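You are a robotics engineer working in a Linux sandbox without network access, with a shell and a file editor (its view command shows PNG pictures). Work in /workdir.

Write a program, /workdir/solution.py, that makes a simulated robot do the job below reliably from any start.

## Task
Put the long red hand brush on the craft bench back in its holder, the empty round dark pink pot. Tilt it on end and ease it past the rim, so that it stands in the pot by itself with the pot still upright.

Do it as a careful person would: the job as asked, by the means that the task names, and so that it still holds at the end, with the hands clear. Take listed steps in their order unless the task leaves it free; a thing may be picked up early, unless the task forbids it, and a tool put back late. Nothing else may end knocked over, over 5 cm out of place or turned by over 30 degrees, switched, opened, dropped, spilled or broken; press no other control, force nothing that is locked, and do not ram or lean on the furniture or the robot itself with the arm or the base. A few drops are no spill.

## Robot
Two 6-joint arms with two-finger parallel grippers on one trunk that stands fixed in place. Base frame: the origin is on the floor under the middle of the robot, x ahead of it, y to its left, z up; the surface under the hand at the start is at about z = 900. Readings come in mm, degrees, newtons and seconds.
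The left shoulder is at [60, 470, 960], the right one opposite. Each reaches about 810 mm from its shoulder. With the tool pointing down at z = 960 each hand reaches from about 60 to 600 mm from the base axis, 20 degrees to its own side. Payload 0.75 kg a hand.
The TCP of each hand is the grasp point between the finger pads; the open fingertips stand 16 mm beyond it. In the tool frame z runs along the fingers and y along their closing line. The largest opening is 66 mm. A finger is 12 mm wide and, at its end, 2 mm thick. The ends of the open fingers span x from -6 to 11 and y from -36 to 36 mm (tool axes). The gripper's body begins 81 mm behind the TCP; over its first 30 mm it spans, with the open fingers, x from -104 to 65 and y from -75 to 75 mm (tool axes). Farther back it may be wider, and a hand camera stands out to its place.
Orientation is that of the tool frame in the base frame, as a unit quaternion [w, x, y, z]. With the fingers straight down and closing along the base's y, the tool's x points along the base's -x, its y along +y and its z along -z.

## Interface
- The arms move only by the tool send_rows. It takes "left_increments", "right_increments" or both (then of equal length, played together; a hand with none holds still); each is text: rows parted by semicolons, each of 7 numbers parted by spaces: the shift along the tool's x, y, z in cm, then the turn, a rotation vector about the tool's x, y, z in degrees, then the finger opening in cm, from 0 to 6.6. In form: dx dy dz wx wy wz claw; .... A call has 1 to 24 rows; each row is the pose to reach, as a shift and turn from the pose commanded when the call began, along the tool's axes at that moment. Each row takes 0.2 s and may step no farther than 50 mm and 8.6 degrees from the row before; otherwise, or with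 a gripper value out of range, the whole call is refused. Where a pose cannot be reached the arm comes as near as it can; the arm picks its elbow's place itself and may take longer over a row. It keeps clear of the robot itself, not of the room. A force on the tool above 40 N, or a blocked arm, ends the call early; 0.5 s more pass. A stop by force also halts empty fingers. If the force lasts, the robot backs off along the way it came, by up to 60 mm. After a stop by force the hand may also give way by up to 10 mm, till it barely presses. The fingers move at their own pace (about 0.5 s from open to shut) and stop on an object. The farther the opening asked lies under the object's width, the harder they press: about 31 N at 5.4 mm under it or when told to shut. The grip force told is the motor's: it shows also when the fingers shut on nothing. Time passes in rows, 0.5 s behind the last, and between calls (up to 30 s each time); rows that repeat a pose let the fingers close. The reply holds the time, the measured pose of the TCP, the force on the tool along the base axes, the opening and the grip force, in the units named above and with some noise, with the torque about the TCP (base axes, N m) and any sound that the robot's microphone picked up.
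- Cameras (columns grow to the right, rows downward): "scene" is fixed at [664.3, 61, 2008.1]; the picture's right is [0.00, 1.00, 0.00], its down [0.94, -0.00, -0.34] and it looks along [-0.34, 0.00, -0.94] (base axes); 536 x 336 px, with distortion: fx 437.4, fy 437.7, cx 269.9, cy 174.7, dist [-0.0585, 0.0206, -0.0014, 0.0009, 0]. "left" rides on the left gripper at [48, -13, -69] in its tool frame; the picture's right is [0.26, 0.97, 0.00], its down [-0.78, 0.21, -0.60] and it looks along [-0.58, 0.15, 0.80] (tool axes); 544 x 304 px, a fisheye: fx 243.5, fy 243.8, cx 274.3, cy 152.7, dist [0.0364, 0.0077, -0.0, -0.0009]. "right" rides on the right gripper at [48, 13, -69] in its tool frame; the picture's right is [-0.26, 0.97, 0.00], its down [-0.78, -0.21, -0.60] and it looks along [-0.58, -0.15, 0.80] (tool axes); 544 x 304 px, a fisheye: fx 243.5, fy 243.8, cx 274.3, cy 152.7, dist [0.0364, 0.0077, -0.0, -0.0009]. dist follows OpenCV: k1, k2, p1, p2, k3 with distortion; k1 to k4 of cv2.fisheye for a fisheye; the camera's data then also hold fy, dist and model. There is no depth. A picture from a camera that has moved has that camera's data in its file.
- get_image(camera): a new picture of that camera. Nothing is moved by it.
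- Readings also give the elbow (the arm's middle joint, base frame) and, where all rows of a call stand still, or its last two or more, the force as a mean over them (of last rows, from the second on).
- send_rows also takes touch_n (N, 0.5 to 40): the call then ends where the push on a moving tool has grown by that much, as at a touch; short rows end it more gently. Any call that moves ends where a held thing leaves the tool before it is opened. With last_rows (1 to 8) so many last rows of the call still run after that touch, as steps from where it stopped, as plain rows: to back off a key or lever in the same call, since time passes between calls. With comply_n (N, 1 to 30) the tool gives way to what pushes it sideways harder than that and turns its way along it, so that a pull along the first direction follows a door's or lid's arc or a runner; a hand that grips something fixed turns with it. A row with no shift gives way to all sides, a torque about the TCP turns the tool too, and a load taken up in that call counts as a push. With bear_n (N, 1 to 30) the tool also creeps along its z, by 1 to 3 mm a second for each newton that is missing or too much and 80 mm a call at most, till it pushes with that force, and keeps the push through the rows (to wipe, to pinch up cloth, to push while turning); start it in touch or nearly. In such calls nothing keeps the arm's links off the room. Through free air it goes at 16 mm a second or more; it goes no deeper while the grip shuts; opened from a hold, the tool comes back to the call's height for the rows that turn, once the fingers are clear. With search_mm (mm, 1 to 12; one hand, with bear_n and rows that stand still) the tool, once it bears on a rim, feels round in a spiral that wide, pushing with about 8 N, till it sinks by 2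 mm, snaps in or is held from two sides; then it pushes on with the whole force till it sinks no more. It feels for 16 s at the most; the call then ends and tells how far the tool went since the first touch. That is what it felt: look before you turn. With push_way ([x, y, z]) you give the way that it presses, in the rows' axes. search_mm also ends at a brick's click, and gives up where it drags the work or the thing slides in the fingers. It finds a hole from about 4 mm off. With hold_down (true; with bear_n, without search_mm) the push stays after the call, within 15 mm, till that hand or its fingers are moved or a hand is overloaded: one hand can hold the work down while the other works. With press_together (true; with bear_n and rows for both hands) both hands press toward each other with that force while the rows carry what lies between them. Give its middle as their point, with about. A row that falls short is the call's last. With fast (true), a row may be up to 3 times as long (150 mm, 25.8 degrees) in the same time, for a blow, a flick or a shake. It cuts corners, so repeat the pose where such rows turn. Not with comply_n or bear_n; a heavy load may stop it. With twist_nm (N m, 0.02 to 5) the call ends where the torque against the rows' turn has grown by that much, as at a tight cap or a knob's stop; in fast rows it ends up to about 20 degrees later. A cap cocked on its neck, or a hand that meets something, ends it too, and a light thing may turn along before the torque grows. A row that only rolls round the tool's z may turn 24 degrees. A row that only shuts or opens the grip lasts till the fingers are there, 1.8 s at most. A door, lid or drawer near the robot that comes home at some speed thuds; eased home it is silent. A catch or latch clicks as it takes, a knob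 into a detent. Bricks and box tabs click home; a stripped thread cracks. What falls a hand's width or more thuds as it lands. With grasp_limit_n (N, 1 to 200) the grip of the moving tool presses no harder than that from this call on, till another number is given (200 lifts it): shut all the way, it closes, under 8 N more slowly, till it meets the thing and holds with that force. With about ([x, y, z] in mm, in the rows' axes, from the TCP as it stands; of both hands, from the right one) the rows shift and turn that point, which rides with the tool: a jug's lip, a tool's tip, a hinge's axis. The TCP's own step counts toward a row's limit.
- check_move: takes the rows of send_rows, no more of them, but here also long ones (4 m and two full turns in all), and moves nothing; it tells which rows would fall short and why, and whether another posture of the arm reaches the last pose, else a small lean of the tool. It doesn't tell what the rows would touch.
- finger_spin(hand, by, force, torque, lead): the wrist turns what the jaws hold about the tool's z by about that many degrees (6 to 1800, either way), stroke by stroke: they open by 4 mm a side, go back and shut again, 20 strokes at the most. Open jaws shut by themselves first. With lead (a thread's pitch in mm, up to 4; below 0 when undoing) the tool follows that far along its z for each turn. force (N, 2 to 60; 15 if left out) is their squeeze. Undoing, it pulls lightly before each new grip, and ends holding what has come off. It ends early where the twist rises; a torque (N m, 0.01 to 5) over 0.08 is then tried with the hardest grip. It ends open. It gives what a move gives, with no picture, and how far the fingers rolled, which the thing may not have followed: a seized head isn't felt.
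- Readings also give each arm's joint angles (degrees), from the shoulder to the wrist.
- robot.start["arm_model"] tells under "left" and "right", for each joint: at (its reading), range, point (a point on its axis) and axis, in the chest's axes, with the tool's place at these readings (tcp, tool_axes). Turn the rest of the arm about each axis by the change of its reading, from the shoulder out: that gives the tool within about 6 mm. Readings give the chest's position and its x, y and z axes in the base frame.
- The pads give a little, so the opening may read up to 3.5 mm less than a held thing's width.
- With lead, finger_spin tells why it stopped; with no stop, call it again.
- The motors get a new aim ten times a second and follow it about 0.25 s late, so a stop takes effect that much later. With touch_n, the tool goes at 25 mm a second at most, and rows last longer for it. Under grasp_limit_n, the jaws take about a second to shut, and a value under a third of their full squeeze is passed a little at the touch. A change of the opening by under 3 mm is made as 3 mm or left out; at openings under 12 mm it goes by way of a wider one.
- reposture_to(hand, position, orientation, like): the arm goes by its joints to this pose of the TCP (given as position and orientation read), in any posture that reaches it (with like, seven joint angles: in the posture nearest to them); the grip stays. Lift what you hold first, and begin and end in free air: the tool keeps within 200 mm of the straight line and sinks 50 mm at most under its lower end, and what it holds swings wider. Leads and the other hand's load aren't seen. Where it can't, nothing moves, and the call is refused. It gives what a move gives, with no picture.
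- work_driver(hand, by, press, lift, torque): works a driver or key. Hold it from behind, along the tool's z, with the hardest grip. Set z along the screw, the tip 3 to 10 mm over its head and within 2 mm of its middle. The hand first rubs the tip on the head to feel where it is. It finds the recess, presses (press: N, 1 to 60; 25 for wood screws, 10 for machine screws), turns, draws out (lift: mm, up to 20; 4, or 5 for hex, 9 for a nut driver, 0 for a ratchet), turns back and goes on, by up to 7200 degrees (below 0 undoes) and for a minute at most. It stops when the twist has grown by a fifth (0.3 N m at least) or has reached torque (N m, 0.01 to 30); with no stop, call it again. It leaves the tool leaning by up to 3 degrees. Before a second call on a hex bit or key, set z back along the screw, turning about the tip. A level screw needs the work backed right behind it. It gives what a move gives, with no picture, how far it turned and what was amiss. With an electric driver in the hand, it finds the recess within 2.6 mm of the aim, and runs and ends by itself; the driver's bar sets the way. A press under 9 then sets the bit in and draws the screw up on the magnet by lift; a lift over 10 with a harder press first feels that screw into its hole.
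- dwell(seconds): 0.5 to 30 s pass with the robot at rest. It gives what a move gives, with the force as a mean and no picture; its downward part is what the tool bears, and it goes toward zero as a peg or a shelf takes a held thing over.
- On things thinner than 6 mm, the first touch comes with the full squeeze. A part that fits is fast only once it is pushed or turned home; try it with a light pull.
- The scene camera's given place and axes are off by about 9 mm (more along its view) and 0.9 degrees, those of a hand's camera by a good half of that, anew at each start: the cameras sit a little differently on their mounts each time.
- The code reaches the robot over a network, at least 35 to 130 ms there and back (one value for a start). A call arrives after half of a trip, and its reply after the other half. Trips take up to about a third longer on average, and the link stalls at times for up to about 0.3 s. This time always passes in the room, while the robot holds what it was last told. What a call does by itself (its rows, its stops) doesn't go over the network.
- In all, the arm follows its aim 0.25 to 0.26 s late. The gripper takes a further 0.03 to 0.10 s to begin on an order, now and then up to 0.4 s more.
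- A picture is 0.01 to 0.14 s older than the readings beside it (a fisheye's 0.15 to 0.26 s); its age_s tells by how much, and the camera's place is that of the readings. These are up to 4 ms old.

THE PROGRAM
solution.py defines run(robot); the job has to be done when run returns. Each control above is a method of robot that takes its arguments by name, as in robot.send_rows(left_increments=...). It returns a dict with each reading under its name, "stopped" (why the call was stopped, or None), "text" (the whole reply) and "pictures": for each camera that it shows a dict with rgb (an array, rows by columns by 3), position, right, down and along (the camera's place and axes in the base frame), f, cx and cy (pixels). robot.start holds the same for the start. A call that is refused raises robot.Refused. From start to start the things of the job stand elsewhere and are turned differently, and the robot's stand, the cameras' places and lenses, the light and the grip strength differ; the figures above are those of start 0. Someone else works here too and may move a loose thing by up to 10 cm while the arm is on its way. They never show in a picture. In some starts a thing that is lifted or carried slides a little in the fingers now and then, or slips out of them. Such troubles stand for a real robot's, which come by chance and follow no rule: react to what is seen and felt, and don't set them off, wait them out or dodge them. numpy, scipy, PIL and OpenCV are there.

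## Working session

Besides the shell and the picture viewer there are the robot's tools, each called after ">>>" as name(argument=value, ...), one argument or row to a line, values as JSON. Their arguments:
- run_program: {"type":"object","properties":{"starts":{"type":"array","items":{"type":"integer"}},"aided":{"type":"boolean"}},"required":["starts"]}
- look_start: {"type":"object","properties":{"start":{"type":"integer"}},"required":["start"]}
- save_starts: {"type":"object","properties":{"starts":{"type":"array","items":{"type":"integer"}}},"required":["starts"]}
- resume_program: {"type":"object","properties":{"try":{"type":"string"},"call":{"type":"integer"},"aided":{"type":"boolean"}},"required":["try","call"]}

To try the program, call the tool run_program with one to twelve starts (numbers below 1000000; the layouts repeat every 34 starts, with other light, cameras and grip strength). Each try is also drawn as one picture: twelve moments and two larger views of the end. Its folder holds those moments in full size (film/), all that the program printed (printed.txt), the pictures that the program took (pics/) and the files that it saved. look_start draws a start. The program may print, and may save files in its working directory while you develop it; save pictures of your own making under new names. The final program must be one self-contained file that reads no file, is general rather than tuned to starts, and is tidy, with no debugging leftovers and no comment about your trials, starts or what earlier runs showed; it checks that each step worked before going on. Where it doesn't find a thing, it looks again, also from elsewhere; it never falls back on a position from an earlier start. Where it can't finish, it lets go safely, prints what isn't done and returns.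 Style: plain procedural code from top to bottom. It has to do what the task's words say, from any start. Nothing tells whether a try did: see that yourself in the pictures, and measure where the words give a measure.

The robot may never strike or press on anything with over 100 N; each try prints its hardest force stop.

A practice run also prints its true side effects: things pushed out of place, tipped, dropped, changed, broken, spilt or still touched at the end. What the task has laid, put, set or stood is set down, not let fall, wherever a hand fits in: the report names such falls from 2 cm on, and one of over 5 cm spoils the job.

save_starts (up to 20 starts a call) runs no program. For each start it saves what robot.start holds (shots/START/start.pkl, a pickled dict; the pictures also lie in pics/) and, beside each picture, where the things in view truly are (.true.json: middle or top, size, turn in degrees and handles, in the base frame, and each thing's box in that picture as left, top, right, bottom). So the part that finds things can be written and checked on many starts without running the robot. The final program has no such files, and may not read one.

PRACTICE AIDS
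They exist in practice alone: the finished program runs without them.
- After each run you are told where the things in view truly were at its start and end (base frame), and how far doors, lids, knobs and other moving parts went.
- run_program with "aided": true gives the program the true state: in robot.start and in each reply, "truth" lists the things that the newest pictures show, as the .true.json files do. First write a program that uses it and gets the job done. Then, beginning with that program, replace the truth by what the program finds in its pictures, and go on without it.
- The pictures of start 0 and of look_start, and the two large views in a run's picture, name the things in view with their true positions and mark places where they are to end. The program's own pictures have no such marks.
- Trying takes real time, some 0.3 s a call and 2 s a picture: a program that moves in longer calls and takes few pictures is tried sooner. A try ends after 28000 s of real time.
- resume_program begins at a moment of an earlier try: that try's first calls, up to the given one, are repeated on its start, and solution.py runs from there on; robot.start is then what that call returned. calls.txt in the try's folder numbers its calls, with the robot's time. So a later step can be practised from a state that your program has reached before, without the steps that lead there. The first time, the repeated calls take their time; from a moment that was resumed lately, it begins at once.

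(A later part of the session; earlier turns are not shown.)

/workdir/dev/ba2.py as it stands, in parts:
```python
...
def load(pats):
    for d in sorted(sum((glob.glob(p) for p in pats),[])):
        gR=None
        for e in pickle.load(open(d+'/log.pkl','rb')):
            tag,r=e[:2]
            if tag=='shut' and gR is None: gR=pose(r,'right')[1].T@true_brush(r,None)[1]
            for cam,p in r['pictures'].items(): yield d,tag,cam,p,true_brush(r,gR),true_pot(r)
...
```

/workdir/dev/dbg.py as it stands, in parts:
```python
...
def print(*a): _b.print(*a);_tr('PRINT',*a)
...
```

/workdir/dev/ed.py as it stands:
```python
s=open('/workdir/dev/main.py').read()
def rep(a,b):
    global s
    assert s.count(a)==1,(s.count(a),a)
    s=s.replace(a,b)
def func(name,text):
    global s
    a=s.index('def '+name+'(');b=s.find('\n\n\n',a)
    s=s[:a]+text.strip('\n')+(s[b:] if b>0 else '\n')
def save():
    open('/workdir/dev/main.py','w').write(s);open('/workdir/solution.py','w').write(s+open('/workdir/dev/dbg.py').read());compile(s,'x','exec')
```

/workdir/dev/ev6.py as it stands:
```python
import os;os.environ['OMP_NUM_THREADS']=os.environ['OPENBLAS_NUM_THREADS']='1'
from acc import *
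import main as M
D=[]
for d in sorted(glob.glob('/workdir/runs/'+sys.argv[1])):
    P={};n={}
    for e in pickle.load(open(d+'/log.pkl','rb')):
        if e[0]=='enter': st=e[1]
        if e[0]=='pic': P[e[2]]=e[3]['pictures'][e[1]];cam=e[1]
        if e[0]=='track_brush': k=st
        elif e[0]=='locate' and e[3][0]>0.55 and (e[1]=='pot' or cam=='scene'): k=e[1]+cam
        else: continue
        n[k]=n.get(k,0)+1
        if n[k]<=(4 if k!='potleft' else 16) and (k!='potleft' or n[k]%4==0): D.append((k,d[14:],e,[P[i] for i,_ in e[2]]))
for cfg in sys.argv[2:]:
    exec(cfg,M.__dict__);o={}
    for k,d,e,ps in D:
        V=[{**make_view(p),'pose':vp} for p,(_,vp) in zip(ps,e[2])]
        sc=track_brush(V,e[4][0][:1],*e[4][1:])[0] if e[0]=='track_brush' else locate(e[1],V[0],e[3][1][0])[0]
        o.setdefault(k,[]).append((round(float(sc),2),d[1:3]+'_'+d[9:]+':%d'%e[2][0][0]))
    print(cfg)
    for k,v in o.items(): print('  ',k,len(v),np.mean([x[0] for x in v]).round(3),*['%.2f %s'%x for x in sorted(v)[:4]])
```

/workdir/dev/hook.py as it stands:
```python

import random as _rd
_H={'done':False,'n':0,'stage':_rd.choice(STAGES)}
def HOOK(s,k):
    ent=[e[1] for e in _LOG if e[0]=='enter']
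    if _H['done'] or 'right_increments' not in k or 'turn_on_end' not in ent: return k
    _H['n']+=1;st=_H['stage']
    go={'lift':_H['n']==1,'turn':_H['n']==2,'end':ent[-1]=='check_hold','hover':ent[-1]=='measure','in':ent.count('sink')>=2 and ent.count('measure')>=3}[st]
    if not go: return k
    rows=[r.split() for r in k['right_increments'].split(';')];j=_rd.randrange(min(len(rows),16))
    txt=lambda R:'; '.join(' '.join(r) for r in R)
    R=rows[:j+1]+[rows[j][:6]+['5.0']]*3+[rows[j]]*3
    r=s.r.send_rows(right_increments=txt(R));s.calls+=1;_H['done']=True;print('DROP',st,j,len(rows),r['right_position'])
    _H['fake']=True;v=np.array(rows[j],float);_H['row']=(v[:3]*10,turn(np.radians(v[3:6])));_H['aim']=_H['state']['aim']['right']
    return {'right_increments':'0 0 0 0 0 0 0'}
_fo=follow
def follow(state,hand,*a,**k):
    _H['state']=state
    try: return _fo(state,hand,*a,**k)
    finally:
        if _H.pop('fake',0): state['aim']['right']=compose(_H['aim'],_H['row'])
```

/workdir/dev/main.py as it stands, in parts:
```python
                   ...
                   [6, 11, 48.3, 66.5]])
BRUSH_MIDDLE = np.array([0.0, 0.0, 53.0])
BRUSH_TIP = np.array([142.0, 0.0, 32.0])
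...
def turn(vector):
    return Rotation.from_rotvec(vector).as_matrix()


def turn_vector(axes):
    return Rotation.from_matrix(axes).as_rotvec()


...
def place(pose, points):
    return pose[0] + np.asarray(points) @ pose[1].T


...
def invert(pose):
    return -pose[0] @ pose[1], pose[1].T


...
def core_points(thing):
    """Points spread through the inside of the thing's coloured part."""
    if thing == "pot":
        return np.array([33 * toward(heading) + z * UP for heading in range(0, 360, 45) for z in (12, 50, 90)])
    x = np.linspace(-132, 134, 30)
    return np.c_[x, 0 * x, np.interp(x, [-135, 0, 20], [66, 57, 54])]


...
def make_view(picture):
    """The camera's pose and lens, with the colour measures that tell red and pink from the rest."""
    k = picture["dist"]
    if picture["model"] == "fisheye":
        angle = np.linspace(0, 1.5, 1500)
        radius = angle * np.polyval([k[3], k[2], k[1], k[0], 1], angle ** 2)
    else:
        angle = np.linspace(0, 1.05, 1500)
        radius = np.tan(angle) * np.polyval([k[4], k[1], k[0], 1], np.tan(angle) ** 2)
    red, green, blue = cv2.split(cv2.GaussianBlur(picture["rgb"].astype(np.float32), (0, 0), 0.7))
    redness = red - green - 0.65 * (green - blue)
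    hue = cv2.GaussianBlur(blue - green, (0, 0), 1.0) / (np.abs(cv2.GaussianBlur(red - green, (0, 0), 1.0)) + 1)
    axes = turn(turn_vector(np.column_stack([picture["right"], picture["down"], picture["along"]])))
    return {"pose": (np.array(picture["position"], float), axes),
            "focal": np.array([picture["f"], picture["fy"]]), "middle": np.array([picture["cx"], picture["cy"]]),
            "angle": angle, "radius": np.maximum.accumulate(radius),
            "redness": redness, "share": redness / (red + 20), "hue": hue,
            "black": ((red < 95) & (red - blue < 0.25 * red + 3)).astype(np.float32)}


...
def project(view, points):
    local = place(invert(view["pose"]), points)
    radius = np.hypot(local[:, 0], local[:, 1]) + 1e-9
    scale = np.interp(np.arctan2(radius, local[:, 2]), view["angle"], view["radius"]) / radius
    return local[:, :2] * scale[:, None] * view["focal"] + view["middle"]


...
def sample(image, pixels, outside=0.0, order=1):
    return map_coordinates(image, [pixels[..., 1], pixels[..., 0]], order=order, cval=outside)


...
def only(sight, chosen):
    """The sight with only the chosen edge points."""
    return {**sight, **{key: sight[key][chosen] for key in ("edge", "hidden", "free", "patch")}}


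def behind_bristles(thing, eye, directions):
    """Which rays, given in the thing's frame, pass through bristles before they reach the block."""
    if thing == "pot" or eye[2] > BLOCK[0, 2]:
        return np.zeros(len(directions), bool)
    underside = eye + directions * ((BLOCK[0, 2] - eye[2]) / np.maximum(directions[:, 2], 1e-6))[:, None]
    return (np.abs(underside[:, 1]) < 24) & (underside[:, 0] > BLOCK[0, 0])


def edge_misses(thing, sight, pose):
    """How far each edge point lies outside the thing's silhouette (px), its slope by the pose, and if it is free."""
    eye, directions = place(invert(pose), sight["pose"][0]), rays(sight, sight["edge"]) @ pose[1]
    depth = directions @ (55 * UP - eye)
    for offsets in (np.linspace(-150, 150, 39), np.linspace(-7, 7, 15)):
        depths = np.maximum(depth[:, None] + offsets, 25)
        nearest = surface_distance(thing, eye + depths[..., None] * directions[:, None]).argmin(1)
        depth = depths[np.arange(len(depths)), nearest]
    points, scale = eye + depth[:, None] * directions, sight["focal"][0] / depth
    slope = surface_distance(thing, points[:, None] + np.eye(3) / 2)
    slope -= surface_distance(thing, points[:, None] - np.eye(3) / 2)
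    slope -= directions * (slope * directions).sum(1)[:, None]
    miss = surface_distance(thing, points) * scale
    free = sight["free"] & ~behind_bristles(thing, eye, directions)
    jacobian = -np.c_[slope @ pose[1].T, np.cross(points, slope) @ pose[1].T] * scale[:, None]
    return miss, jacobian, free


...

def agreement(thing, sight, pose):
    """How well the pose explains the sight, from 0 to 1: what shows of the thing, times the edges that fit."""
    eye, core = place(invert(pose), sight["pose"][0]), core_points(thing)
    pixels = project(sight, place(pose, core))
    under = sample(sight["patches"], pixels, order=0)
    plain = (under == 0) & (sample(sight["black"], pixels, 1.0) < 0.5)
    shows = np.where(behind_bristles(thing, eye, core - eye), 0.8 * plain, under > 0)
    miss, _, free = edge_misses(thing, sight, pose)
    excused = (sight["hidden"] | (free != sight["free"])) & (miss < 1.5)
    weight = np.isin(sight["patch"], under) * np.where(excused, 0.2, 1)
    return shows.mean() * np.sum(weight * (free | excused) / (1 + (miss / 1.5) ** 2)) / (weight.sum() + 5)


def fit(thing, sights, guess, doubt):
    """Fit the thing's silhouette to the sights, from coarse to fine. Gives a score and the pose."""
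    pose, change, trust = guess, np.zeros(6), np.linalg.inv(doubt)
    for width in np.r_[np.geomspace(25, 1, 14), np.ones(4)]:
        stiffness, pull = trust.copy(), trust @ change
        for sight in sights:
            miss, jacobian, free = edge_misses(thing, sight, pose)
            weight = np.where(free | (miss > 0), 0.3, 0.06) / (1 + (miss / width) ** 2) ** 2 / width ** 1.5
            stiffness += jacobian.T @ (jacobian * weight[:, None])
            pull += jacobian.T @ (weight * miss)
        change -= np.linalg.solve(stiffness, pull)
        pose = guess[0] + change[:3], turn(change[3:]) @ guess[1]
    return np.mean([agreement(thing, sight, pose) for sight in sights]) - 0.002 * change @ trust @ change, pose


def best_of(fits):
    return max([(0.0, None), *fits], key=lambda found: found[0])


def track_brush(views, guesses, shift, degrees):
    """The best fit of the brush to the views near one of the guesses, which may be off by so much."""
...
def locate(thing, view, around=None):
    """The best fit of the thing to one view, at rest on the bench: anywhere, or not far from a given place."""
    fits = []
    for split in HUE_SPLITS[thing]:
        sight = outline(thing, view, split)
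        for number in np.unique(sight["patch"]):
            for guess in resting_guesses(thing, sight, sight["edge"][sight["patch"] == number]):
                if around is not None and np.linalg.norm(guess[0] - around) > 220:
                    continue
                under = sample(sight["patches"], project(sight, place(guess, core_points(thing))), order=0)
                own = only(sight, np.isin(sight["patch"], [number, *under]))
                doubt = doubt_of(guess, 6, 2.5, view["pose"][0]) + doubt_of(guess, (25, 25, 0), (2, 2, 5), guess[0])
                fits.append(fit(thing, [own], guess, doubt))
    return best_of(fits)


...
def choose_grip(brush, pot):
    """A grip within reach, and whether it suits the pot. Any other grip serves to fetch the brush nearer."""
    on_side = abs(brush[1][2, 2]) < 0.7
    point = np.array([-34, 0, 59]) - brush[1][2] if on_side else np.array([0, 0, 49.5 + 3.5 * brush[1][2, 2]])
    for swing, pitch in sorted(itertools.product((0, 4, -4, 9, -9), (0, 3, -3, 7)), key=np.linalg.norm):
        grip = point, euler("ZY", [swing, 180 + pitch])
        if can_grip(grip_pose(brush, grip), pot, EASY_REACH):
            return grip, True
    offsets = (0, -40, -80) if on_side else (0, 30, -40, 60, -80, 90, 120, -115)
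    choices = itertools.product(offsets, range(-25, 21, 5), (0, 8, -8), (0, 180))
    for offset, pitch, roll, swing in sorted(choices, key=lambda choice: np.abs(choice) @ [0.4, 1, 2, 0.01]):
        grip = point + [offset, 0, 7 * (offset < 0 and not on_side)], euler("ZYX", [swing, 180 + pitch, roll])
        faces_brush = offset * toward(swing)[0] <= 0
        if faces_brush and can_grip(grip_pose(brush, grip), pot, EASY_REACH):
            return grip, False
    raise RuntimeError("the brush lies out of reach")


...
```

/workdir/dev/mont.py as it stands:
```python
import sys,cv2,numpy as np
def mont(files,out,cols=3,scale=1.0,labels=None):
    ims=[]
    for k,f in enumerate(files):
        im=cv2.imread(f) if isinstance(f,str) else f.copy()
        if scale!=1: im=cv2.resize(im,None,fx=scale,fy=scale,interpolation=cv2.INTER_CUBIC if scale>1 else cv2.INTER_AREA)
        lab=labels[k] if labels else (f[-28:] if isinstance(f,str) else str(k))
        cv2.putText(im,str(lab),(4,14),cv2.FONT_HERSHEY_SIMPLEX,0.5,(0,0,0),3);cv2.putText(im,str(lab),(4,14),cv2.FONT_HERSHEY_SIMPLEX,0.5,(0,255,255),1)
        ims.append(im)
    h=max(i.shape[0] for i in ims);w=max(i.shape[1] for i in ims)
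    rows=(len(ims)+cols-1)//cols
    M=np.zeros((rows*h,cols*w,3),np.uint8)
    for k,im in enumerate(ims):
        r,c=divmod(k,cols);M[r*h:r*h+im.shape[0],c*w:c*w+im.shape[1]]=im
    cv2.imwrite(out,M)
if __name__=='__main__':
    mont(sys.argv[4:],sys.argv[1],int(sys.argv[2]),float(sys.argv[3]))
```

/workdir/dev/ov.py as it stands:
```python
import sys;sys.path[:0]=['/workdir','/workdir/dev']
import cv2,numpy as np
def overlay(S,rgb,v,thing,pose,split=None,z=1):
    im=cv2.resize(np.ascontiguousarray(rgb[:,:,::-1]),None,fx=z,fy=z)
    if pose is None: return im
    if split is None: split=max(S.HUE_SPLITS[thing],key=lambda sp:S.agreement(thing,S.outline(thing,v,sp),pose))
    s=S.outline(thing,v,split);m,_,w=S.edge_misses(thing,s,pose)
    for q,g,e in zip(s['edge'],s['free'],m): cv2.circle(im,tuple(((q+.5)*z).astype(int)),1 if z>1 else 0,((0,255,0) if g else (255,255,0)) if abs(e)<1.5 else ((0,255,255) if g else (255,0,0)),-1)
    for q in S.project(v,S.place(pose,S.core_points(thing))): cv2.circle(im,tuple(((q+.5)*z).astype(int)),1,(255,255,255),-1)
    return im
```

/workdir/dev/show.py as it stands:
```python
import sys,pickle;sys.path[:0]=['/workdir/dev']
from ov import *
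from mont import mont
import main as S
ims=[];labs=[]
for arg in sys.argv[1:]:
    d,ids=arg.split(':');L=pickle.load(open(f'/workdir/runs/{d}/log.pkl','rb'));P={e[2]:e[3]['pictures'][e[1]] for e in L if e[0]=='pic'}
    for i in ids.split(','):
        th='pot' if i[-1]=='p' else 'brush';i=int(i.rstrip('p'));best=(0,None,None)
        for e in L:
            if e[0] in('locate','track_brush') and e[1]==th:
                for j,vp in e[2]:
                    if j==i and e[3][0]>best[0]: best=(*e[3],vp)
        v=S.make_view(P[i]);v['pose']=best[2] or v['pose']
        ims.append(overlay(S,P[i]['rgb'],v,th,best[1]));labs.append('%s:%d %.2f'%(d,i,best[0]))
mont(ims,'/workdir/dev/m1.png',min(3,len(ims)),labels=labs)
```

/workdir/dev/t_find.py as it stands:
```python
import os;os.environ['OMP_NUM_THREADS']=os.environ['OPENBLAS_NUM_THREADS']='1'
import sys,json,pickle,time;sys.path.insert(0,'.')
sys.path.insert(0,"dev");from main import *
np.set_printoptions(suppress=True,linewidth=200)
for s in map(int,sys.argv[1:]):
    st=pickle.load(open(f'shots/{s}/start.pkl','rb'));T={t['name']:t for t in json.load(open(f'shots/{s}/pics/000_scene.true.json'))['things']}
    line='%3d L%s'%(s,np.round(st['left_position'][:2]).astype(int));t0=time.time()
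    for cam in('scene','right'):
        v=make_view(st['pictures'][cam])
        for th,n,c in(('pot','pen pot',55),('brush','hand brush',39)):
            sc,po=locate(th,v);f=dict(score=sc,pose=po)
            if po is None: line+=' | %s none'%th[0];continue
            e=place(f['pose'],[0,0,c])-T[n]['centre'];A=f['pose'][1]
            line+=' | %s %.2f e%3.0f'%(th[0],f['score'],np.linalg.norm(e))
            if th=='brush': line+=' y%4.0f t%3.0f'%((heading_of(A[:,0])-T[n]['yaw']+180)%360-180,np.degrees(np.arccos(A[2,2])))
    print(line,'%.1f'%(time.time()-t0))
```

View /workdir/dev/m1.png

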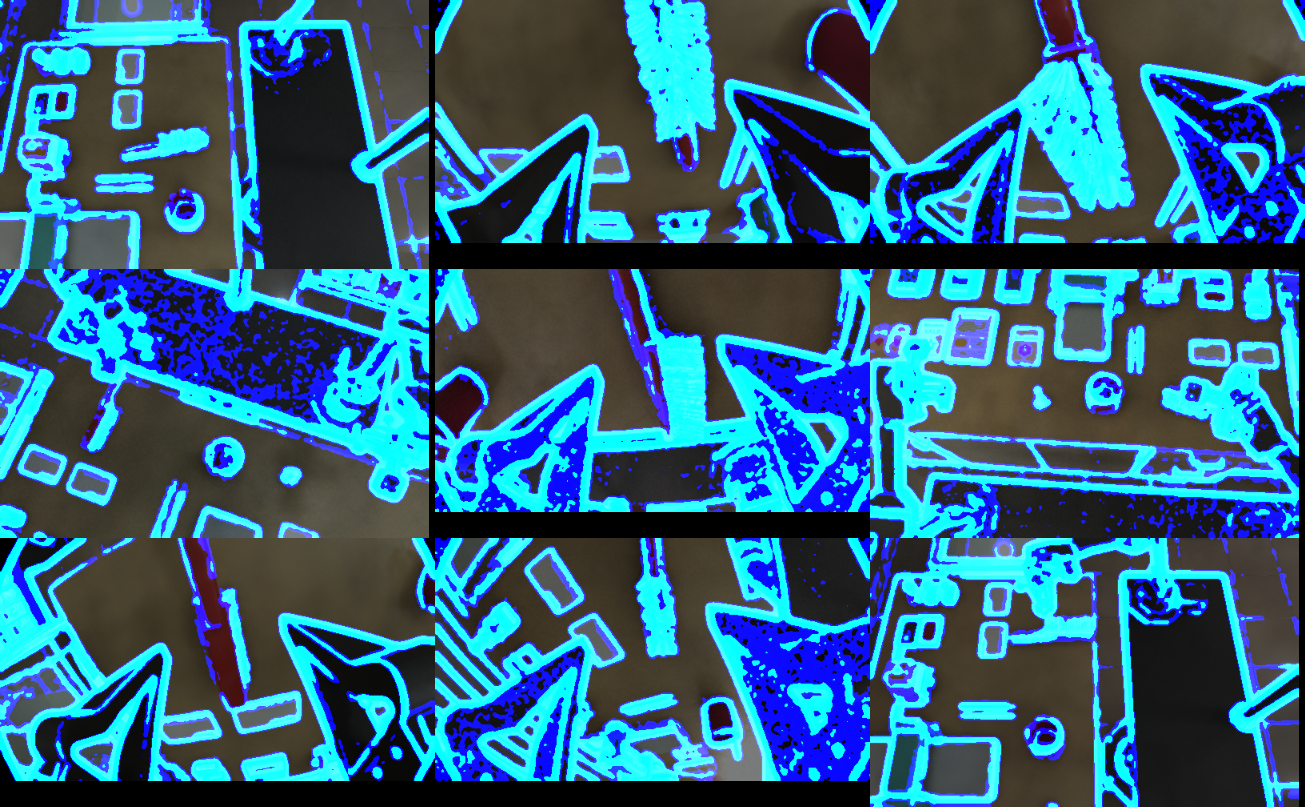

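```bash
cd /workdir && python3 - <<'EOF'
import sys;sys.path.insert(0,'dev')
from ed import *
rep('''    axes = turn(turn_vector(np.column_stack(''','''    shade = cv2.GaussianBlur(red, (0, 0), 2.0)
    rough = cv2.GaussianBlur(np.abs(red - shade), (0, 0), 2.0) > 0.025 * (shade + 20)
    black = (red < 95) & (red - blue < 0.25 * red + 3)
    axes = turn(turn_vector(np.column_stack(''')
rep('''            "black": ((red < 95) & (red - blue < 0.25 * red + 3)).astype(np.float32)}''','''            "rough": rough.astype(np.float32), "black": black.astype(np.float32)}''')
rep("with the colour measures that tell red and pink from the rest.","with the measures that tell red, pink, bristles and the robot from the rest.")
rep("BRUSH_MIDDLE = ","BRISTLES = np.array([*itertools.product(range(0, 140, 20), (-15, 15), (10, 22))], float)\nBRUSH_MIDDLE = ")
func('agreement','''
def share_showing(thing, sight, pose):
    """How much of the thing shows where the pose puts it, from 0 to 1. Bristles on a bare spot count against it."""
    eye, core = place(invert(pose), sight["pose"][0]), core_points(thing)
    pixels = project(sight, place(pose, core))
    coloured = sample(sight["patches"], pixels, order=0) > 0
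    shows = np.where(behind_bristles(thing, eye, core - eye), 0.9 * sample(sight["rough"], pixels), coloured).mean()
    if thing == "brush":
        pixels = project(sight, place(pose, BRISTLES))
        bare = np.all([sample(sight[key], pixels, 1.0) < 0.2 for key in ("rough", "black", "share")], axis=0)
        shows *= 1 - 0.7 * bare.mean()
    return shows


def patches_under(thing, sight, pose):
    return sample(sight["patches"], project(sight, place(pose, core_points(thing))), order=0)


def agreement(thing, sight, pose):
    """How well the pose explains the sight, from 0 to 1: what shows of the thing, times the edges that fit."""
    miss, _, free = edge_misses(thing, sight, pose)
    covered = (free != sight["free"]) & (miss < 1.5)
    excused = sight["hidden"] & (miss < 1.5)
    weight = np.isin(sight["patch"], patches_under(thing, sight, pose)) * np.where(excused, 0.2, 1) * ~covered
    fitting = np.sum(weight * (free | excused) / (1 + (miss / 1.5) ** 2)) / (weight.sum() + 5)
    return share_showing(thing, sight, pose) * fitting
''')
rep('''                under = sample(sight["patches"], project(sight, place(guess, core_points(thing))), order=0)
                own = only(sight, np.isin(sight["patch"], [number, *under]))''','''                own = only(sight, np.isin(sight["patch"], [number, *patches_under(thing, sight, guess)]))''')
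rep('''    """How far each edge point lies outside the thing's silhouette (px), its slope by the pose, and if it is free."""''','''    """How far each edge point lies outside the silhouette (px), the slope of that by the pose, and bristle cover."""''')
rep('''    free = sight["free"] & ~behind_bristles(thing, eye, directions)
''','')
rep("    return miss, jacobian, free","    return miss, jacobian, behind_bristles(thing, eye, directions)")
rep('''    miss, _, free = edge_misses(thing, sight, pose)
    covered = (free != sight["free"]) & (miss < 1.5)
    excused = sight["hidden"] & (miss < 1.5)
    weight = np.isin(sight["patch"], patches_under(thing, sight, pose)) * np.where(excused, 0.2, 1) * ~covered
    fitting = np.sum(weight * (free | excused) /''','''    miss, _, covered = edge_misses(thing, sight, pose)
    excused = (sight["hidden"] | covered) & (miss < 1.5)
    weight = np.isin(sight["patch"], patches_under(thing, sight, pose)) * np.where(excused, 0.2 * ~covered, 1)
    fitting = np.sum(weight * (sight["free"] | excused) /''')
rep('''            miss, jacobian, free = edge_misses(thing, sight, pose)
            weight = np.where(free | (miss > 0), 0.3, 0.06) /''','''            miss, jacobian, covered = edge_misses(thing, sight, pose)
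            telling = sight["free"] & ~covered | (miss > 0)
            weight = np.where(telling, 0.3, 0.06 * ~covered) /''')
rep("np.array([0, 0, 49.5 + 3.5 * brush[1][2, 2]])","np.array([3, 0, 51.5 + 1.5 * brush[1][2, 2]])")
save()
EOF
cd dev; cat > ev7.py <<'EOF'
import os;os.environ['OMP_NUM_THREADS']=os.environ['OPENBLAS_NUM_THREADS']='1'
from acc import *
for d in sorted(sum((glob.glob('/workdir/runs/'+p) for p in sys.argv[1:]),[])):
    out=[];st=''
    for e in pickle.load(open(d+'/log.pkl','rb')):
        if e[0]=='enter': st=e[1]
        if e[0]=='move':
            for t in e[2]['truth']:
                if t['name']=='hand brush': b=t
        if e[0]=='pic' and st in('search','pick_up') and b['tilt']>45 and b['centre'][2]<950 and len(out)<22:
            sc,p=locate('brush',make_view(e[3]['pictures'][e[1]]))
            if p is None: out.append('%s%d:-'%(e[1][0] if st=='search' else 'P',e[2]));continue
            h=np.array(b['centre'])-b['handles'][0];ok=abs(np.degrees(np.arccos(p[1][2,2]))-b['tilt'])<25 and h@p[1][:,0]>70 and np.linalg.norm(place(p,[0,0,39])-b['centre'])<55
            out.append('%s%d:%.2f%s'%(e[1][0] if st=='search' else 'P',e[2],sc,'' if ok else 'X'))
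    print(d[14:],*out)
EOF
python3 ev7.py '014_start1*' & python3 ev7.py '014_start[02-9]*' 010_start16; wait
```

```text
014_start1 s6:0.83 s7:0.83 r8:0.20X s9:0.83 r10:0.18X s11:0.83 r12:0.86 s13:0.83 r14:0.37X P15:0.35X P16:0.48 s17:0.84 s18:0.83 r19:0.48 s20:0.83 r21:0.21X s22:0.83 r23:0.86 s24:0.84 r25:0.33X P26:0.32X P27:0.48
014_start12 s6:0.31X s7:0.31X r8:0.51 s9:0.88 r10:0.88 P11:0.75 P12:0.63 P13:0.62
014_start17 s5:0.78 s6:0.78 r7:0.68 s8:0.78 r9:0.83 P10:0.26X P11:- P12:- s15:0.64 s16:0.62 r17:0.81 s18:0.78 r19:0.83 s20:0.78 r21:0.54 s22:0.78 r23:0.08X P24:0.23X P25:- P26:- s27:0.73 s28:0.72
014_start18
010_start16 s7:0.93 s8:0.94 P9:0.71 P10:0.59 P11:0.58 s12:0.93 s13:0.93 P14:0.76 P15:0.58 P16:0.61 s19:0.94 s20:0.94 P21:0.75 P22:0.60 P23:0.61
014_start0
014_start21
014_start5
014_start6 s5:0.37X s6:0.35X r7:0.40 s8:0.81 r9:0.84 s10:0.81 r11:0.73 s12:0.46X r13:0.68 P14:0.41X P15:- P16:-
014_start7 s5:0.84 s6:0.84 r7:0.21X s8:0.84 r9:0.43 s10:0.84 r11:0.54 s12:0.84 r13:0.84 P14:0.33X s15:0.84 s16:0.84 r17:0.55 s18:0.84 r19:0.42 s20:0.84 r21:0.52 s22:0.84 r23:0.83 P24:0.31X s25:0.84 s26:0.84
014_start9
```

```bash
cd /workdir/dev; sed -i 's/m,_,w=S.edge_misses/m,_,_=S.edge_misses/' ov.py; cat > ev8.py <<'EOF'
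import os;os.environ['OMP_NUM_THREADS']=os.environ['OPENBLAS_NUM_THREADS']='1'
from acc import *
for d in sorted(sum((glob.glob('/workdir/runs/'+p) for p in sys.argv[1:]),[])):
    out=[];st=''
    for e in pickle.load(open(d+'/log.pkl','rb')):
        if e[0]=='enter':
            st=e[1]
            if st=='search': best=(0,None)
        if e[0]=='move':
            for t in e[2]['truth']:
                if t['name']=='hand brush': b=t
        if e[0]=='pic' and st in('search','pick_up') and b['tilt']>135 and b['centre'][2]<950 and len(out)<9:
            v=make_view(e[3]['pictures'][e[1]])
            if st=='search':
                if best[0]<0.75: best=best_of([best,locate('brush',v)])
                continue
            l=locate('brush',v,best[1][0]);best=track_brush([v],[best[1]],6,3);p=best[1]
            out.append('%d: L%.2f T%.2f %s'%(e[2],l[0],best[0],((place(p,[0,0,39])-b['centre'])@p[1]).round().astype(int)))
    print(d[14:],*out,sep=' | ')
EOF
python3 ev8.py '014_start1*' & python3 ev8.py '014_start[67]'; wait; cd ..; python3 dev/show.py 014_start17:10,11,12
```

```text
014_start6 | 14: L0.00 T0.40 [-7  3 -2] | 15: L0.00 T0.45 [-8  4 -2] | 16: L0.00 T0.43 [-8  4 -3]
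014_start7 | 14: L0.08 T0.42 [ -2  -5 -12] | 24: L0.08 T0.42 [ -2  -3 -11] | 34: L0.04 T0.42 [ -2  -4 -12] | 44: L0.06 T0.44 [ -2  -4 -11] | 54: L0.04 T0.39 [ -2  -4 -11] | 57: L0.47 T0.41 [ -1  -5 -10] | 58: L0.33 T0.43 [ -3  -5 -15] | 68: L0.04 T0.46 [ -2  -3 -12]
014_start1 | 15: L0.07 T0.49 [-10 -16  -2] | 16: L0.48 T0.46 [-7 -6  2] | 26: L0.08 T0.47 [ -8 -18  -2] | 27: L0.48 T0.45 [-8 -6  2] | 46: L0.54 T0.49 [-10 -13  -2] | 47: L0.47 T0.45 [-8 -5  2] | 66: L0.13 T0.50 [ -8 -12  -3] | 67: L0.50 T0.49 [-7 -5  0] | 77: L0.13 T0.49 [ -9 -16  -2]
014_start12
014_start17 | 10: L0.00 T0.33 [-8  8 -5] | 11: L0.00 T0.42 [-11   8  -5] | 12: L0.00 T0.42 [-11   8  -7] | 24: L0.00 T0.40 [-11  10 -10] | 25: L0.00 T0.42 [-11   8  -6] | 26: L0.00 T0.43 [-11   8  -8] | 32: L0.00 T0.33 [-2  8 -5] | 33: L0.00 T0.42 [-11   9  -6] | 34: L0.00 T0.49 [-11   8  -6]
014_start18
```

View /workdir/dev/m1.png

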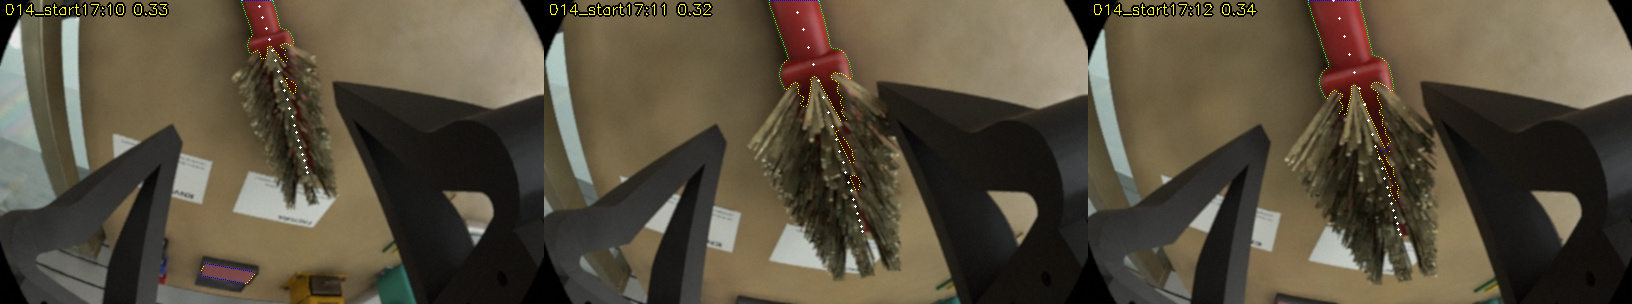

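```bash
cd /workdir/dev; python3 ev6.py '01[23]_*' KG=1 & (cd ..; python3 dev/t_find.py $(seq 0 39) > /tmp/f; head -3 /tmp/f | cut -c1-200); wait; cd ..; (cat dev/main.py dev/dbg.py; echo "STAGES=['lift','lift','turn','turn','end']"; cat dev/hook.py) > solution.py
```

```text
KG=1
   potscene 30 0.842 0.79 13_59:0 0.80 12_41:0 0.80 12_43:0 0.80 12_46:0
   brushscene 30 0.905 0.61 12_42:13 0.61 12_42:6 0.66 13_58:1 0.90 12_49:1
   pick_up 75 0.588 0.00 13_53:2 0.30 12_42:4 0.39 12_42:3 0.40 13_61:4
   check_hold 28 0.274 0.16 13_55:5 0.17 12_43:5 0.18 12_41:5 0.18 13_59:5
   potleft 95 0.836 0.57 12_49:12 0.65 12_43:12 0.66 13_55:12 0.67 12_41:11
   measure 96 0.528 0.27 13_60:20 0.30 12_51:12 0.31 13_58:13 0.33 12_45:12
   check_standing 24 0.447 0.34 12_40:83 0.38 13_55:14 0.39 12_41:14 0.41 12_49:14
  0 L[300 470] | p 0.79 e 24 | b 0.94 e 32 y   1 t  2 | p 0.32 e 25 | b 0.84 e 23 y  -0 t  2 4.8
  1 L[301 470] | p 0.91 e 13 | b 0.72 e 16 y  -0 t  0 | p 0.62 e 27 | b 0.93 e 19 y   3 t  3 6.6
  2 L[301 470] | p 0.71 e 18 | b 0.94 e 15 y   0 t  1 | p 0.47 e 23 | b 0.93 e 12 y  -0 t  1 4.7
```

>>> run_program(
  starts=[1,7,2,4,10,13,15,20,24,28],
  aided=true,
)

```text
start 1: the program ran to its end; ended at 323 s after 158 calls; force stops 0; side effects: pen pot was pushed out of place; hand brush is still touched; picture: runs/015_start1/film.png
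truly, at the start (base frame, mm): hand brush middle [376.0, -222.0, 939.0], turned 3.0 degrees; pen pot middle [400.0, 100.0, 955.0], turned -180.0 degrees; paint dauber middle [380.0, 300.0, 955.0], turned 180.0 degrees; wedding card middle [585.0, 380.0, 900.0], turned -89.0 degrees; lecture notes middle [610.0, 575.0, 903.0], turned -90.0 degrees
truly, at the end (base frame, mm): hand brush middle [135.0, 27.0, 851.0], turned -60.0 degrees; pen pot middle [344.0, 192.0, 955.0], turned 156.0 degrees; paint dauber middle [380.0, 300.0, 955.0], turned 180.0 degrees; wedding card middle [585.0, 380.0, 900.0], turned -89.0 degrees; lecture notes middle [610.0, 575.0, 903.0], turned -90.0 degrees
truly, parts that move: stamp drawer slides from 0 (shut) to 396 (open) mm: 0 at the start, 0 to 0 on the way, 0 at the end; embossing mill bed slides from 0 (shut) to 220 (open) mm: 0 at the start, 0 to 0 on the way, 0 at the end
DROP end 1 4 [312.7, -29.2, 1201.4]
Trouble: the brush slipped out of the fingers
Trouble: the brush is not under the hand
Trouble: the brush is not under the hand
Trouble: the brush is not under the hand
Trouble: the brush is not under the hand
Trouble: the brush is not under the hand
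Trouble: the brush is not under the hand
Trouble: the brush is not under the hand
Not done: the brush does not stand in the pot.

start 7: the program ran to its end; ended at 315 s after 220 calls; force stops 0; side effects: none; picture: runs/015_start7/film.png
truly, at the start (base frame, mm): hand brush middle [409.0, -201.0, 939.0], turned -154.0 degrees; pen pot middle [400.0, 150.0, 955.0], turned 180.0 degrees; paint dauber middle [380.0, 350.0, 955.0], turned 180.0 degrees; wedding card middle [585.0, 430.0, 900.0], turned -89.0 degrees
truly, at the end (base frame, mm): hand brush middle [406.0, 143.0, 1046.0], turned -50.0 degrees; pen pot middle [404.0, 149.0, 955.0], turned 178.0 degrees; paint dauber middle [380.0, 350.0, 955.0], turned 180.0 degrees; wedding card middle [585.0, 430.0, 900.0], turned -89.0 degrees; blunt green pencil middle [593.0, 32.0, 903.0], turned -90.0 degrees; blunt yellow pencil middle [593.0, 62.0, 903.0], turned -90.0 degrees
truly, parts that move: stamp drawer slides from 0 (shut) to 396 (open) mm: 0 at the start, 0 to 0 on the way, 0 at the end; shavings tray slides from 0 (shut) to 70 (open) mm: 0 at the start, 0 to 0 on the way, 0 at the end; sharpener crank turns from 0 (shut) to 360 (open) degrees: 0 at the start, 0 to 0 on the way, 0 at the end; embossing mill crank turns from 0 (shut) to 720 (open) degrees: 0 at the start, 0 to 0 on the way, 0 at the end; embossing mill bed slides from 0 (shut) to 220 (open) mm: 0 at the start, 0 to 0 on the way, 0 at the end
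DROP turn 3 24 [424.5, -218.2, 1149.0]
Trouble: the brush slipped out of the fingers
Trouble: the brush slipped out of the fingers
Trouble: the brush lies out of reach
Trouble: the brush lies out of reach
Trouble: the brush lies out of reach
Trouble: the brush lies out of reach
Trouble: the brush slipped out of the fingers
Not done: the brush does not stand in the pot.

start 2: the program ran to its end; ended at 212 s after 141 calls; force stops 0; side effects: none; picture: runs/015_start2/film.png
truly, at the start (base frame, mm): hand brush middle [545.0, -191.0, 939.0], turned -109.0 degrees; pen pot middle [450.0, 100.0, 955.0], turned 180.0 degrees; paint dauber middle [430.0, 300.0, 955.0], turned 180.0 degrees
truly, at the end (base frame, mm): hand brush middle [460.0, 102.0, 1046.0], turned 53.0 degrees; pen pot middle [450.0, 100.0, 955.0], turned 180.0 degrees; paint dauber middle [430.0, 300.0, 955.0], turned 180.0 degrees; blunt yellow pencil middle [643.0, 12.0, 903.0], turned -90.0 degrees; blunt green pencil middle [642.0, -18.0, 903.0], turned -90.0 degrees; wedding card middle [635.0, 380.0, 900.0], turned -89.0 degrees
truly, parts that move: stamp drawer slides from 0 (shut) to 396 (open) mm: 0 at the start, 0 to 0 on the way, 0 at the end; shavings tray slides from 0 (shut) to 70 (open) mm: 0 at the start, 0 to 0 on the way, 0 at the end; sharpener crank turns from 0 (shut) to 360 (open) degrees: 0 at the start, 0 to 0 on the way, 0 at the end; embossing mill bed slides from 0 (shut) to 220 (open) mm: 0 at the start, 0 to 0 on the way, 0 at the end; embossing mill crank turns from 0 (shut) to 720 (open) degrees: 0 at the start, 0 to 0 on the way, 0 at the end
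DROP turn 0 24 [479.5, -243.8, 1112.2]
Trouble: the brush slipped out of the fingers
Trouble: the brush slipped out of the fingers
Done: the brush stands in the pot.

start 4: the program ran to its end; ended at 290 s after 206 calls; force stops 0; side effects: none; picture: runs/015_start4/film.png
truly, at the start (base frame, mm): hand brush middle [625.0, -137.0, 939.0], turned -172.0 degrees; pen pot middle [450.0, 50.0, 955.0], turned -180.0 degrees; paint dauber middle [430.0, 250.0, 955.0], turned 180.0 degrees
truly, at the end (base frame, mm): hand brush middle [443.0, 55.0, 1046.0], turned 116.0 degrees; pen pot middle [450.0, 50.0, 955.0], turned -180.0 degrees; paint dauber middle [430.0, 250.0, 955.0], turned 180.0 degrees; blunt yellow pencil middle [643.0, -38.0, 903.0], turned -90.0 degrees; blunt green pencil middle [643.0, -68.0, 903.0], turned -90.0 degrees
truly, parts that move: shavings tray slides from 0 (shut) to 70 (open) mm: 0 at the start, 0 to 0 on the way, 0 at the end; embossing mill crank turns from 0 (shut) to 720 (open) degrees: 0 at the start, 0 to 0 on the way, 0 at the end; embossing mill bed slides from 0 (shut) to 220 (open) mm: 0 at the start, 0 to 0 on the way, 0 at the end; sharpener crank turns from 0 (shut) to 360 (open) degrees: 0 at the start, 0 to 0 on the way, 0 at the end; stamp drawer slides from 0 (shut) to 396 (open) mm: 0 at the start, 0 to 0 on the way, 0 at the end
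DROP turn 13 24 [471.5, -317.9, 1207.3]
Trouble: the brush slipped out of the fingers
Done: the brush stands in the pot.

start 10: the program ran to its end; ended at 265 s after 144 calls; force stops 0; side effects: none; picture: runs/015_start10/film.png
truly, at the start (base frame, mm): hand brush middle [409.0, -134.0, 939.0], turned 39.0 degrees; pen pot middle [450.0, 100.0, 955.0], turned 180.0 degrees; paint dauber middle [430.0, 300.0, 955.0], turned 180.0 degrees
truly, at the end (base frame, mm): hand brush middle [640.0, -146.0, 930.0], turned 171.0 degrees; pen pot middle [450.0, 100.0, 955.0], turned 180.0 degrees; invoice card middle [675.0, -240.0, 900.0], turned -82.0 degrees; blunt green pencil middle [642.0, -18.0, 903.0], turned -90.0 degrees; blunt yellow pencil middle [643.0, 12.0, 903.0], turned -90.0 degrees; paint dauber middle [430.0, 300.0, 955.0], turned 180.0 degrees; parcel label middle [650.0, -430.0, 900.0], turned -90.0 degrees; shavings tray middle [871.0, -90.0, 923.0], slid to 0.0 (shut 0.0, open 70.0); stamp drawer middle [531.0, -300.0, 696.0], slid to 0.0 (shut 0.0, open 396.0); embossing mill crank middle [857.0, 46.0, 995.0], turned to 0.0 degrees (shut 0.0, open 720.0); sharpener crank middle [915.0, -157.0, 968.0], turned to 0.0 degrees (shut 0.0, open 360.0); embossing mill bed middle [710.0, 180.0, 935.0], slid to 0.0 (shut 0.0, open 220.0); ink pad middle [910.0, -290.0, 908.0], turned -90.0 degrees; fragile stamp middle [820.0, -440.0, 938.0], turned -90.0 degrees; wedding card middle [635.0, 380.0, 900.0], turned -89.0 degrees
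truly, parts that move: stamp drawer slides from 0 (shut) to 396 (open) mm: 0 at the start, 0 to 0 on the way, 0 at the end; embossing mill bed slides from 0 (shut) to 220 (open) mm: 0 at the start, 0 to 0 on the way, 0 at the end; shavings tray slides from 0 (shut) to 70 (open) mm: 0 at the start, 0 to 0 on the way, 0 at the end; embossing mill crank turns from 0 (shut) to 720 (open) degrees: 0 at the start, 0 to 0 on the way, 0 at the end; sharpener crank turns from 0 (shut) to 360 (open) degrees: 0 at the start, 0 to 0 on the way, 0 at the end
DROP turn 10 24 [452.8, -165.2, 1144.6]
Trouble: the brush slipped out of the fingers
Trouble: the brush is not under the hand
Trouble: the brush is not under the hand
Trouble: the brush is not under the hand
Trouble: the brush is not under the hand
Trouble: the brush is not under the hand
Trouble: the brush is not under the hand
Trouble: the brush is not under the hand
Not done: the brush does not stand in the pot.

start 13: the program ran to its end; ended at 205 s after 123 calls; force stops 0; side effects: none; picture: runs/015_start13/film.png
truly, at the start (base frame, mm): hand brush middle [520.0, -252.0, 939.0], turned 97.0 degrees; pen pot middle [450.0, 100.0, 955.0], turned -180.0 degrees; paint dauber middle [430.0, 300.0, 955.0], turned 180.0 degrees; wedding card middle [635.0, 380.0, 900.0], turned -89.0 degrees; box of staples middle [455.0, -710.0, 831.0], turned -89.0 degrees; parcel label middle [650.0, -430.0, 900.0], turned -90.0 degrees
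truly, at the end (base frame, mm): hand brush middle [451.0, 92.0, 1046.0], turned -49.0 degrees; pen pot middle [450.0, 100.0, 955.0], turned -180.0 degrees; paint dauber middle [430.0, 300.0, 955.0], turned 180.0 degrees; blunt yellow pencil middle [643.0, 12.0, 903.0], turned -90.0 degrees; blunt green pencil middle [643.0, -18.0, 903.0], turned -90.0 degrees; wedding card middle [635.0, 380.0, 900.0], turned -89.0 degrees
truly, parts that move: stamp drawer slides from 0 (shut) to 396 (open) mm: 0 at the start, 0 to 0 on the way, 0 at the end; shavings tray slides from 0 (shut) to 70 (open) mm: 0 at the start, 0 to 0 on the way, 0 at the end; sharpener crank turns from 0 (shut) to 360 (open) degrees: 0 at the start, 0 to 0 on the way, 0 at the end; embossing mill bed slides from 0 (shut) to 220 (open) mm: 0 at the start, 0 to 0 on the way, 0 at the end; embossing mill crank turns from 0 (shut) to 720 (open) degrees: 0 at the start, 0 to 0 on the way, 0 at the end
DROP turn 4 24 [475.8, -285.4, 1159.3]
Trouble: the brush slipped out of the fingers
Done: the brush stands in the pot.

start 15: the program ran to its end; ended at 207 s after 119 calls; force stops 0; side effects: none; picture: runs/015_start15/film.png
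truly, at the start (base frame, mm): hand brush middle [365.0, -247.0, 939.0], turned -3.0 degrees; pen pot middle [400.0, 150.0, 955.0], turned 180.0 degrees; paint dauber middle [380.0, 350.0, 955.0], turned 180.0 degrees; wedding card middle [585.0, 430.0, 900.0], turned -89.0 degrees; invoice card middle [600.0, -210.0, 900.0], turned -90.0 degrees
truly, at the end (base frame, mm): hand brush middle [349.0, 40.0, 1040.0], turned -152.0 degrees; pen pot middle [400.0, 150.0, 955.0], turned 180.0 degrees; paint dauber middle [380.0, 350.0, 955.0], turned 180.0 degrees; wedding card middle [585.0, 430.0, 900.0], turned -89.0 degrees; parcel label middle [600.0, -380.0, 900.0], turned -90.0 degrees; lecture notes middle [610.0, 625.0, 903.0], turned -90.0 degrees
truly, parts that move: stamp drawer slides from 0 (shut) to 396 (open) mm: 0 at the start, 0 to 0 on the way, 0 at the end
DROP end 0 4 [304.3, 44.3, 1208.2]
Trouble: the brush slipped out of the fingers
Trouble: the brush was not found on the bench
Trouble: the brush was not found on the bench
Trouble: the brush was not found on the bench
Trouble: the brush was not found on the bench
Trouble: the brush was not found on the bench
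Trouble: the brush was not found on the bench
Trouble: the brush was not found on the bench
Not done: the brush does not stand in the pot.

start 20: the program ran to its end; ended at 136 s after 87 calls; force stops 0; side effects: none; picture: runs/015_start20/film.png
truly, at the start (base frame, mm): hand brush middle [356.0, -167.0, 939.0], turned 95.0 degrees; pen pot middle [450.0, 100.0, 955.0], turned 180.0 degrees; paint dauber middle [430.0, 300.0, 955.0], turned 180.0 degrees
truly, at the end (base frame, mm): hand brush middle [324.0, -223.0, 930.0], turned 89.0 degrees; pen pot middle [450.0, 100.0, 955.0], turned 180.0 degrees; paint dauber middle [430.0, 300.0, 955.0], turned 180.0 degrees; invoice card middle [650.0, -260.0, 900.0], turned -90.0 degrees; blunt green pencil middle [642.0, -18.0, 903.0], turned -90.0 degrees; blunt yellow pencil middle [643.0, 12.0, 903.0], turned -90.0 degrees; wedding card middle [635.0, 380.0, 900.0], turned -89.0 degrees; parcel label middle [650.0, -430.0, 900.0], turned -90.0 degrees
truly, parts that move: stamp drawer slides from 0 (shut) to 396 (open) mm: 0 at the start, 0 to 0 on the way, 0 at the end
DROP lift 5 12 [355.6, -162.8, 1050.6]
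Trouble: the brush slipped out of the fingers
Trouble: the brush is not under the hand
Trouble: the brush is not under the hand
Trouble: the brush is not under the hand
Trouble: the brush is not under the hand
Trouble: the brush is not under the hand
Trouble: the brush is not under the hand
Trouble: the brush is not under the hand
Not done: the brush does not stand in the pot.

start 24: the program ran to its end; ended at 184 s after 119 calls; force stops 0; side effects: none; picture: runs/015_start24/film.png
truly, at the start (base frame, mm): hand brush middle [405.0, -181.0, 939.0], turned 156.0 degrees; pen pot middle [400.0, 100.0, 955.0], turned -180.0 degrees; paint dauber middle [380.0, 300.0, 955.0], turned 180.0 degrees; wedding card middle [585.0, 380.0, 900.0], turned -89.0 degrees; parcel label middle [600.0, -430.0, 900.0], turned -90.0 degrees; lecture notes middle [610.0, 575.0, 903.0], turned -90.0 degrees; box of staples middle [405.0, -710.0, 831.0], turned -89.0 degrees; invoice card middle [600.0, -260.0, 900.0], turned -90.0 degrees
truly, at the end (base frame, mm): hand brush middle [393.0, 96.0, 1046.0], turned -139.0 degrees; pen pot middle [400.0, 100.0, 955.0], turned -180.0 degrees; paint dauber middle [380.0, 300.0, 955.0], turned 180.0 degrees; wedding card middle [585.0, 380.0, 900.0], turned -89.0 degrees; blunt yellow pencil middle [593.0, 12.0, 903.0], turned -90.0 degrees; blunt green pencil middle [593.0, -18.0, 903.0], turned -90.0 degrees; lecture notes middle [610.0, 575.0, 903.0], turned -90.0 degrees
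truly, parts that move: stamp drawer slides from 0 (shut) to 396 (open) mm: 0 at the start, 0 to 0 on the way, 0 at the end; shavings tray slides from 0 (shut) to 70 (open) mm: 0 at the start, 0 to 0 on the way, 0 at the end; embossing mill bed slides from 0 (shut) to 220 (open) mm: 0 at the start, 0 to 0 on the way, 0 at the end; embossing mill crank turns from 0 (shut) to 720 (open) degrees: 0 at the start, 0 to 0 on the way, 0 at the end
DROP lift 1 12 [401.5, -179.5, 1010.1]
Trouble: the brush slipped out of the fingers
Done: the brush stands in the pot.

start 28: the program ran to its end; ended at 75 s after 51 calls; force stops 0; side effects: pen pot was pushed out of place; picture: runs/015_start28/film.png
truly, at the start (base frame, mm): hand brush middle [404.0, -167.0, 939.0], turned -99.0 degrees; pen pot middle [450.0, 50.0, 955.0], turned 180.0 degrees; paint dauber middle [430.0, 250.0, 955.0], turned 180.0 degrees
truly, at the end (base frame, mm): hand brush middle [529.0, -100.0, 918.0], turned -62.0 degrees; pen pot middle [452.0, 117.0, 955.0], turned -165.0 degrees; paint dauber middle [430.0, 250.0, 955.0], turned 180.0 degrees; invoice card middle [650.0, -310.0, 900.0], turned -90.0 degrees; blunt green pencil middle [642.0, -68.0, 903.0], turned -90.0 degrees; blunt yellow pencil middle [642.0, -38.0, 903.0], turned -90.0 degrees
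truly, parts that move: stamp drawer slides from 0 (shut) to 396 (open) mm: 0 at the start, 0 to 0 on the way, 0 at the end; embossing mill bed slides from 0 (shut) to 220 (open) mm: 0 at the start, 0 to 0 on the way, 0 at the end
DROP lift 9 12 [408.9, -171.1, 1103.3]
Trouble: the brush slipped out of the fingers
Trouble: the brush lies out of reach
Trouble: the brush lies out of reach
Trouble: the brush lies out of reach
Trouble: the brush lies out of reach
Trouble: the brush lies out of reach
Trouble: the brush lies out of reach
Trouble: the brush lies out of reach
Not done: the brush does not stand in the pot.
```

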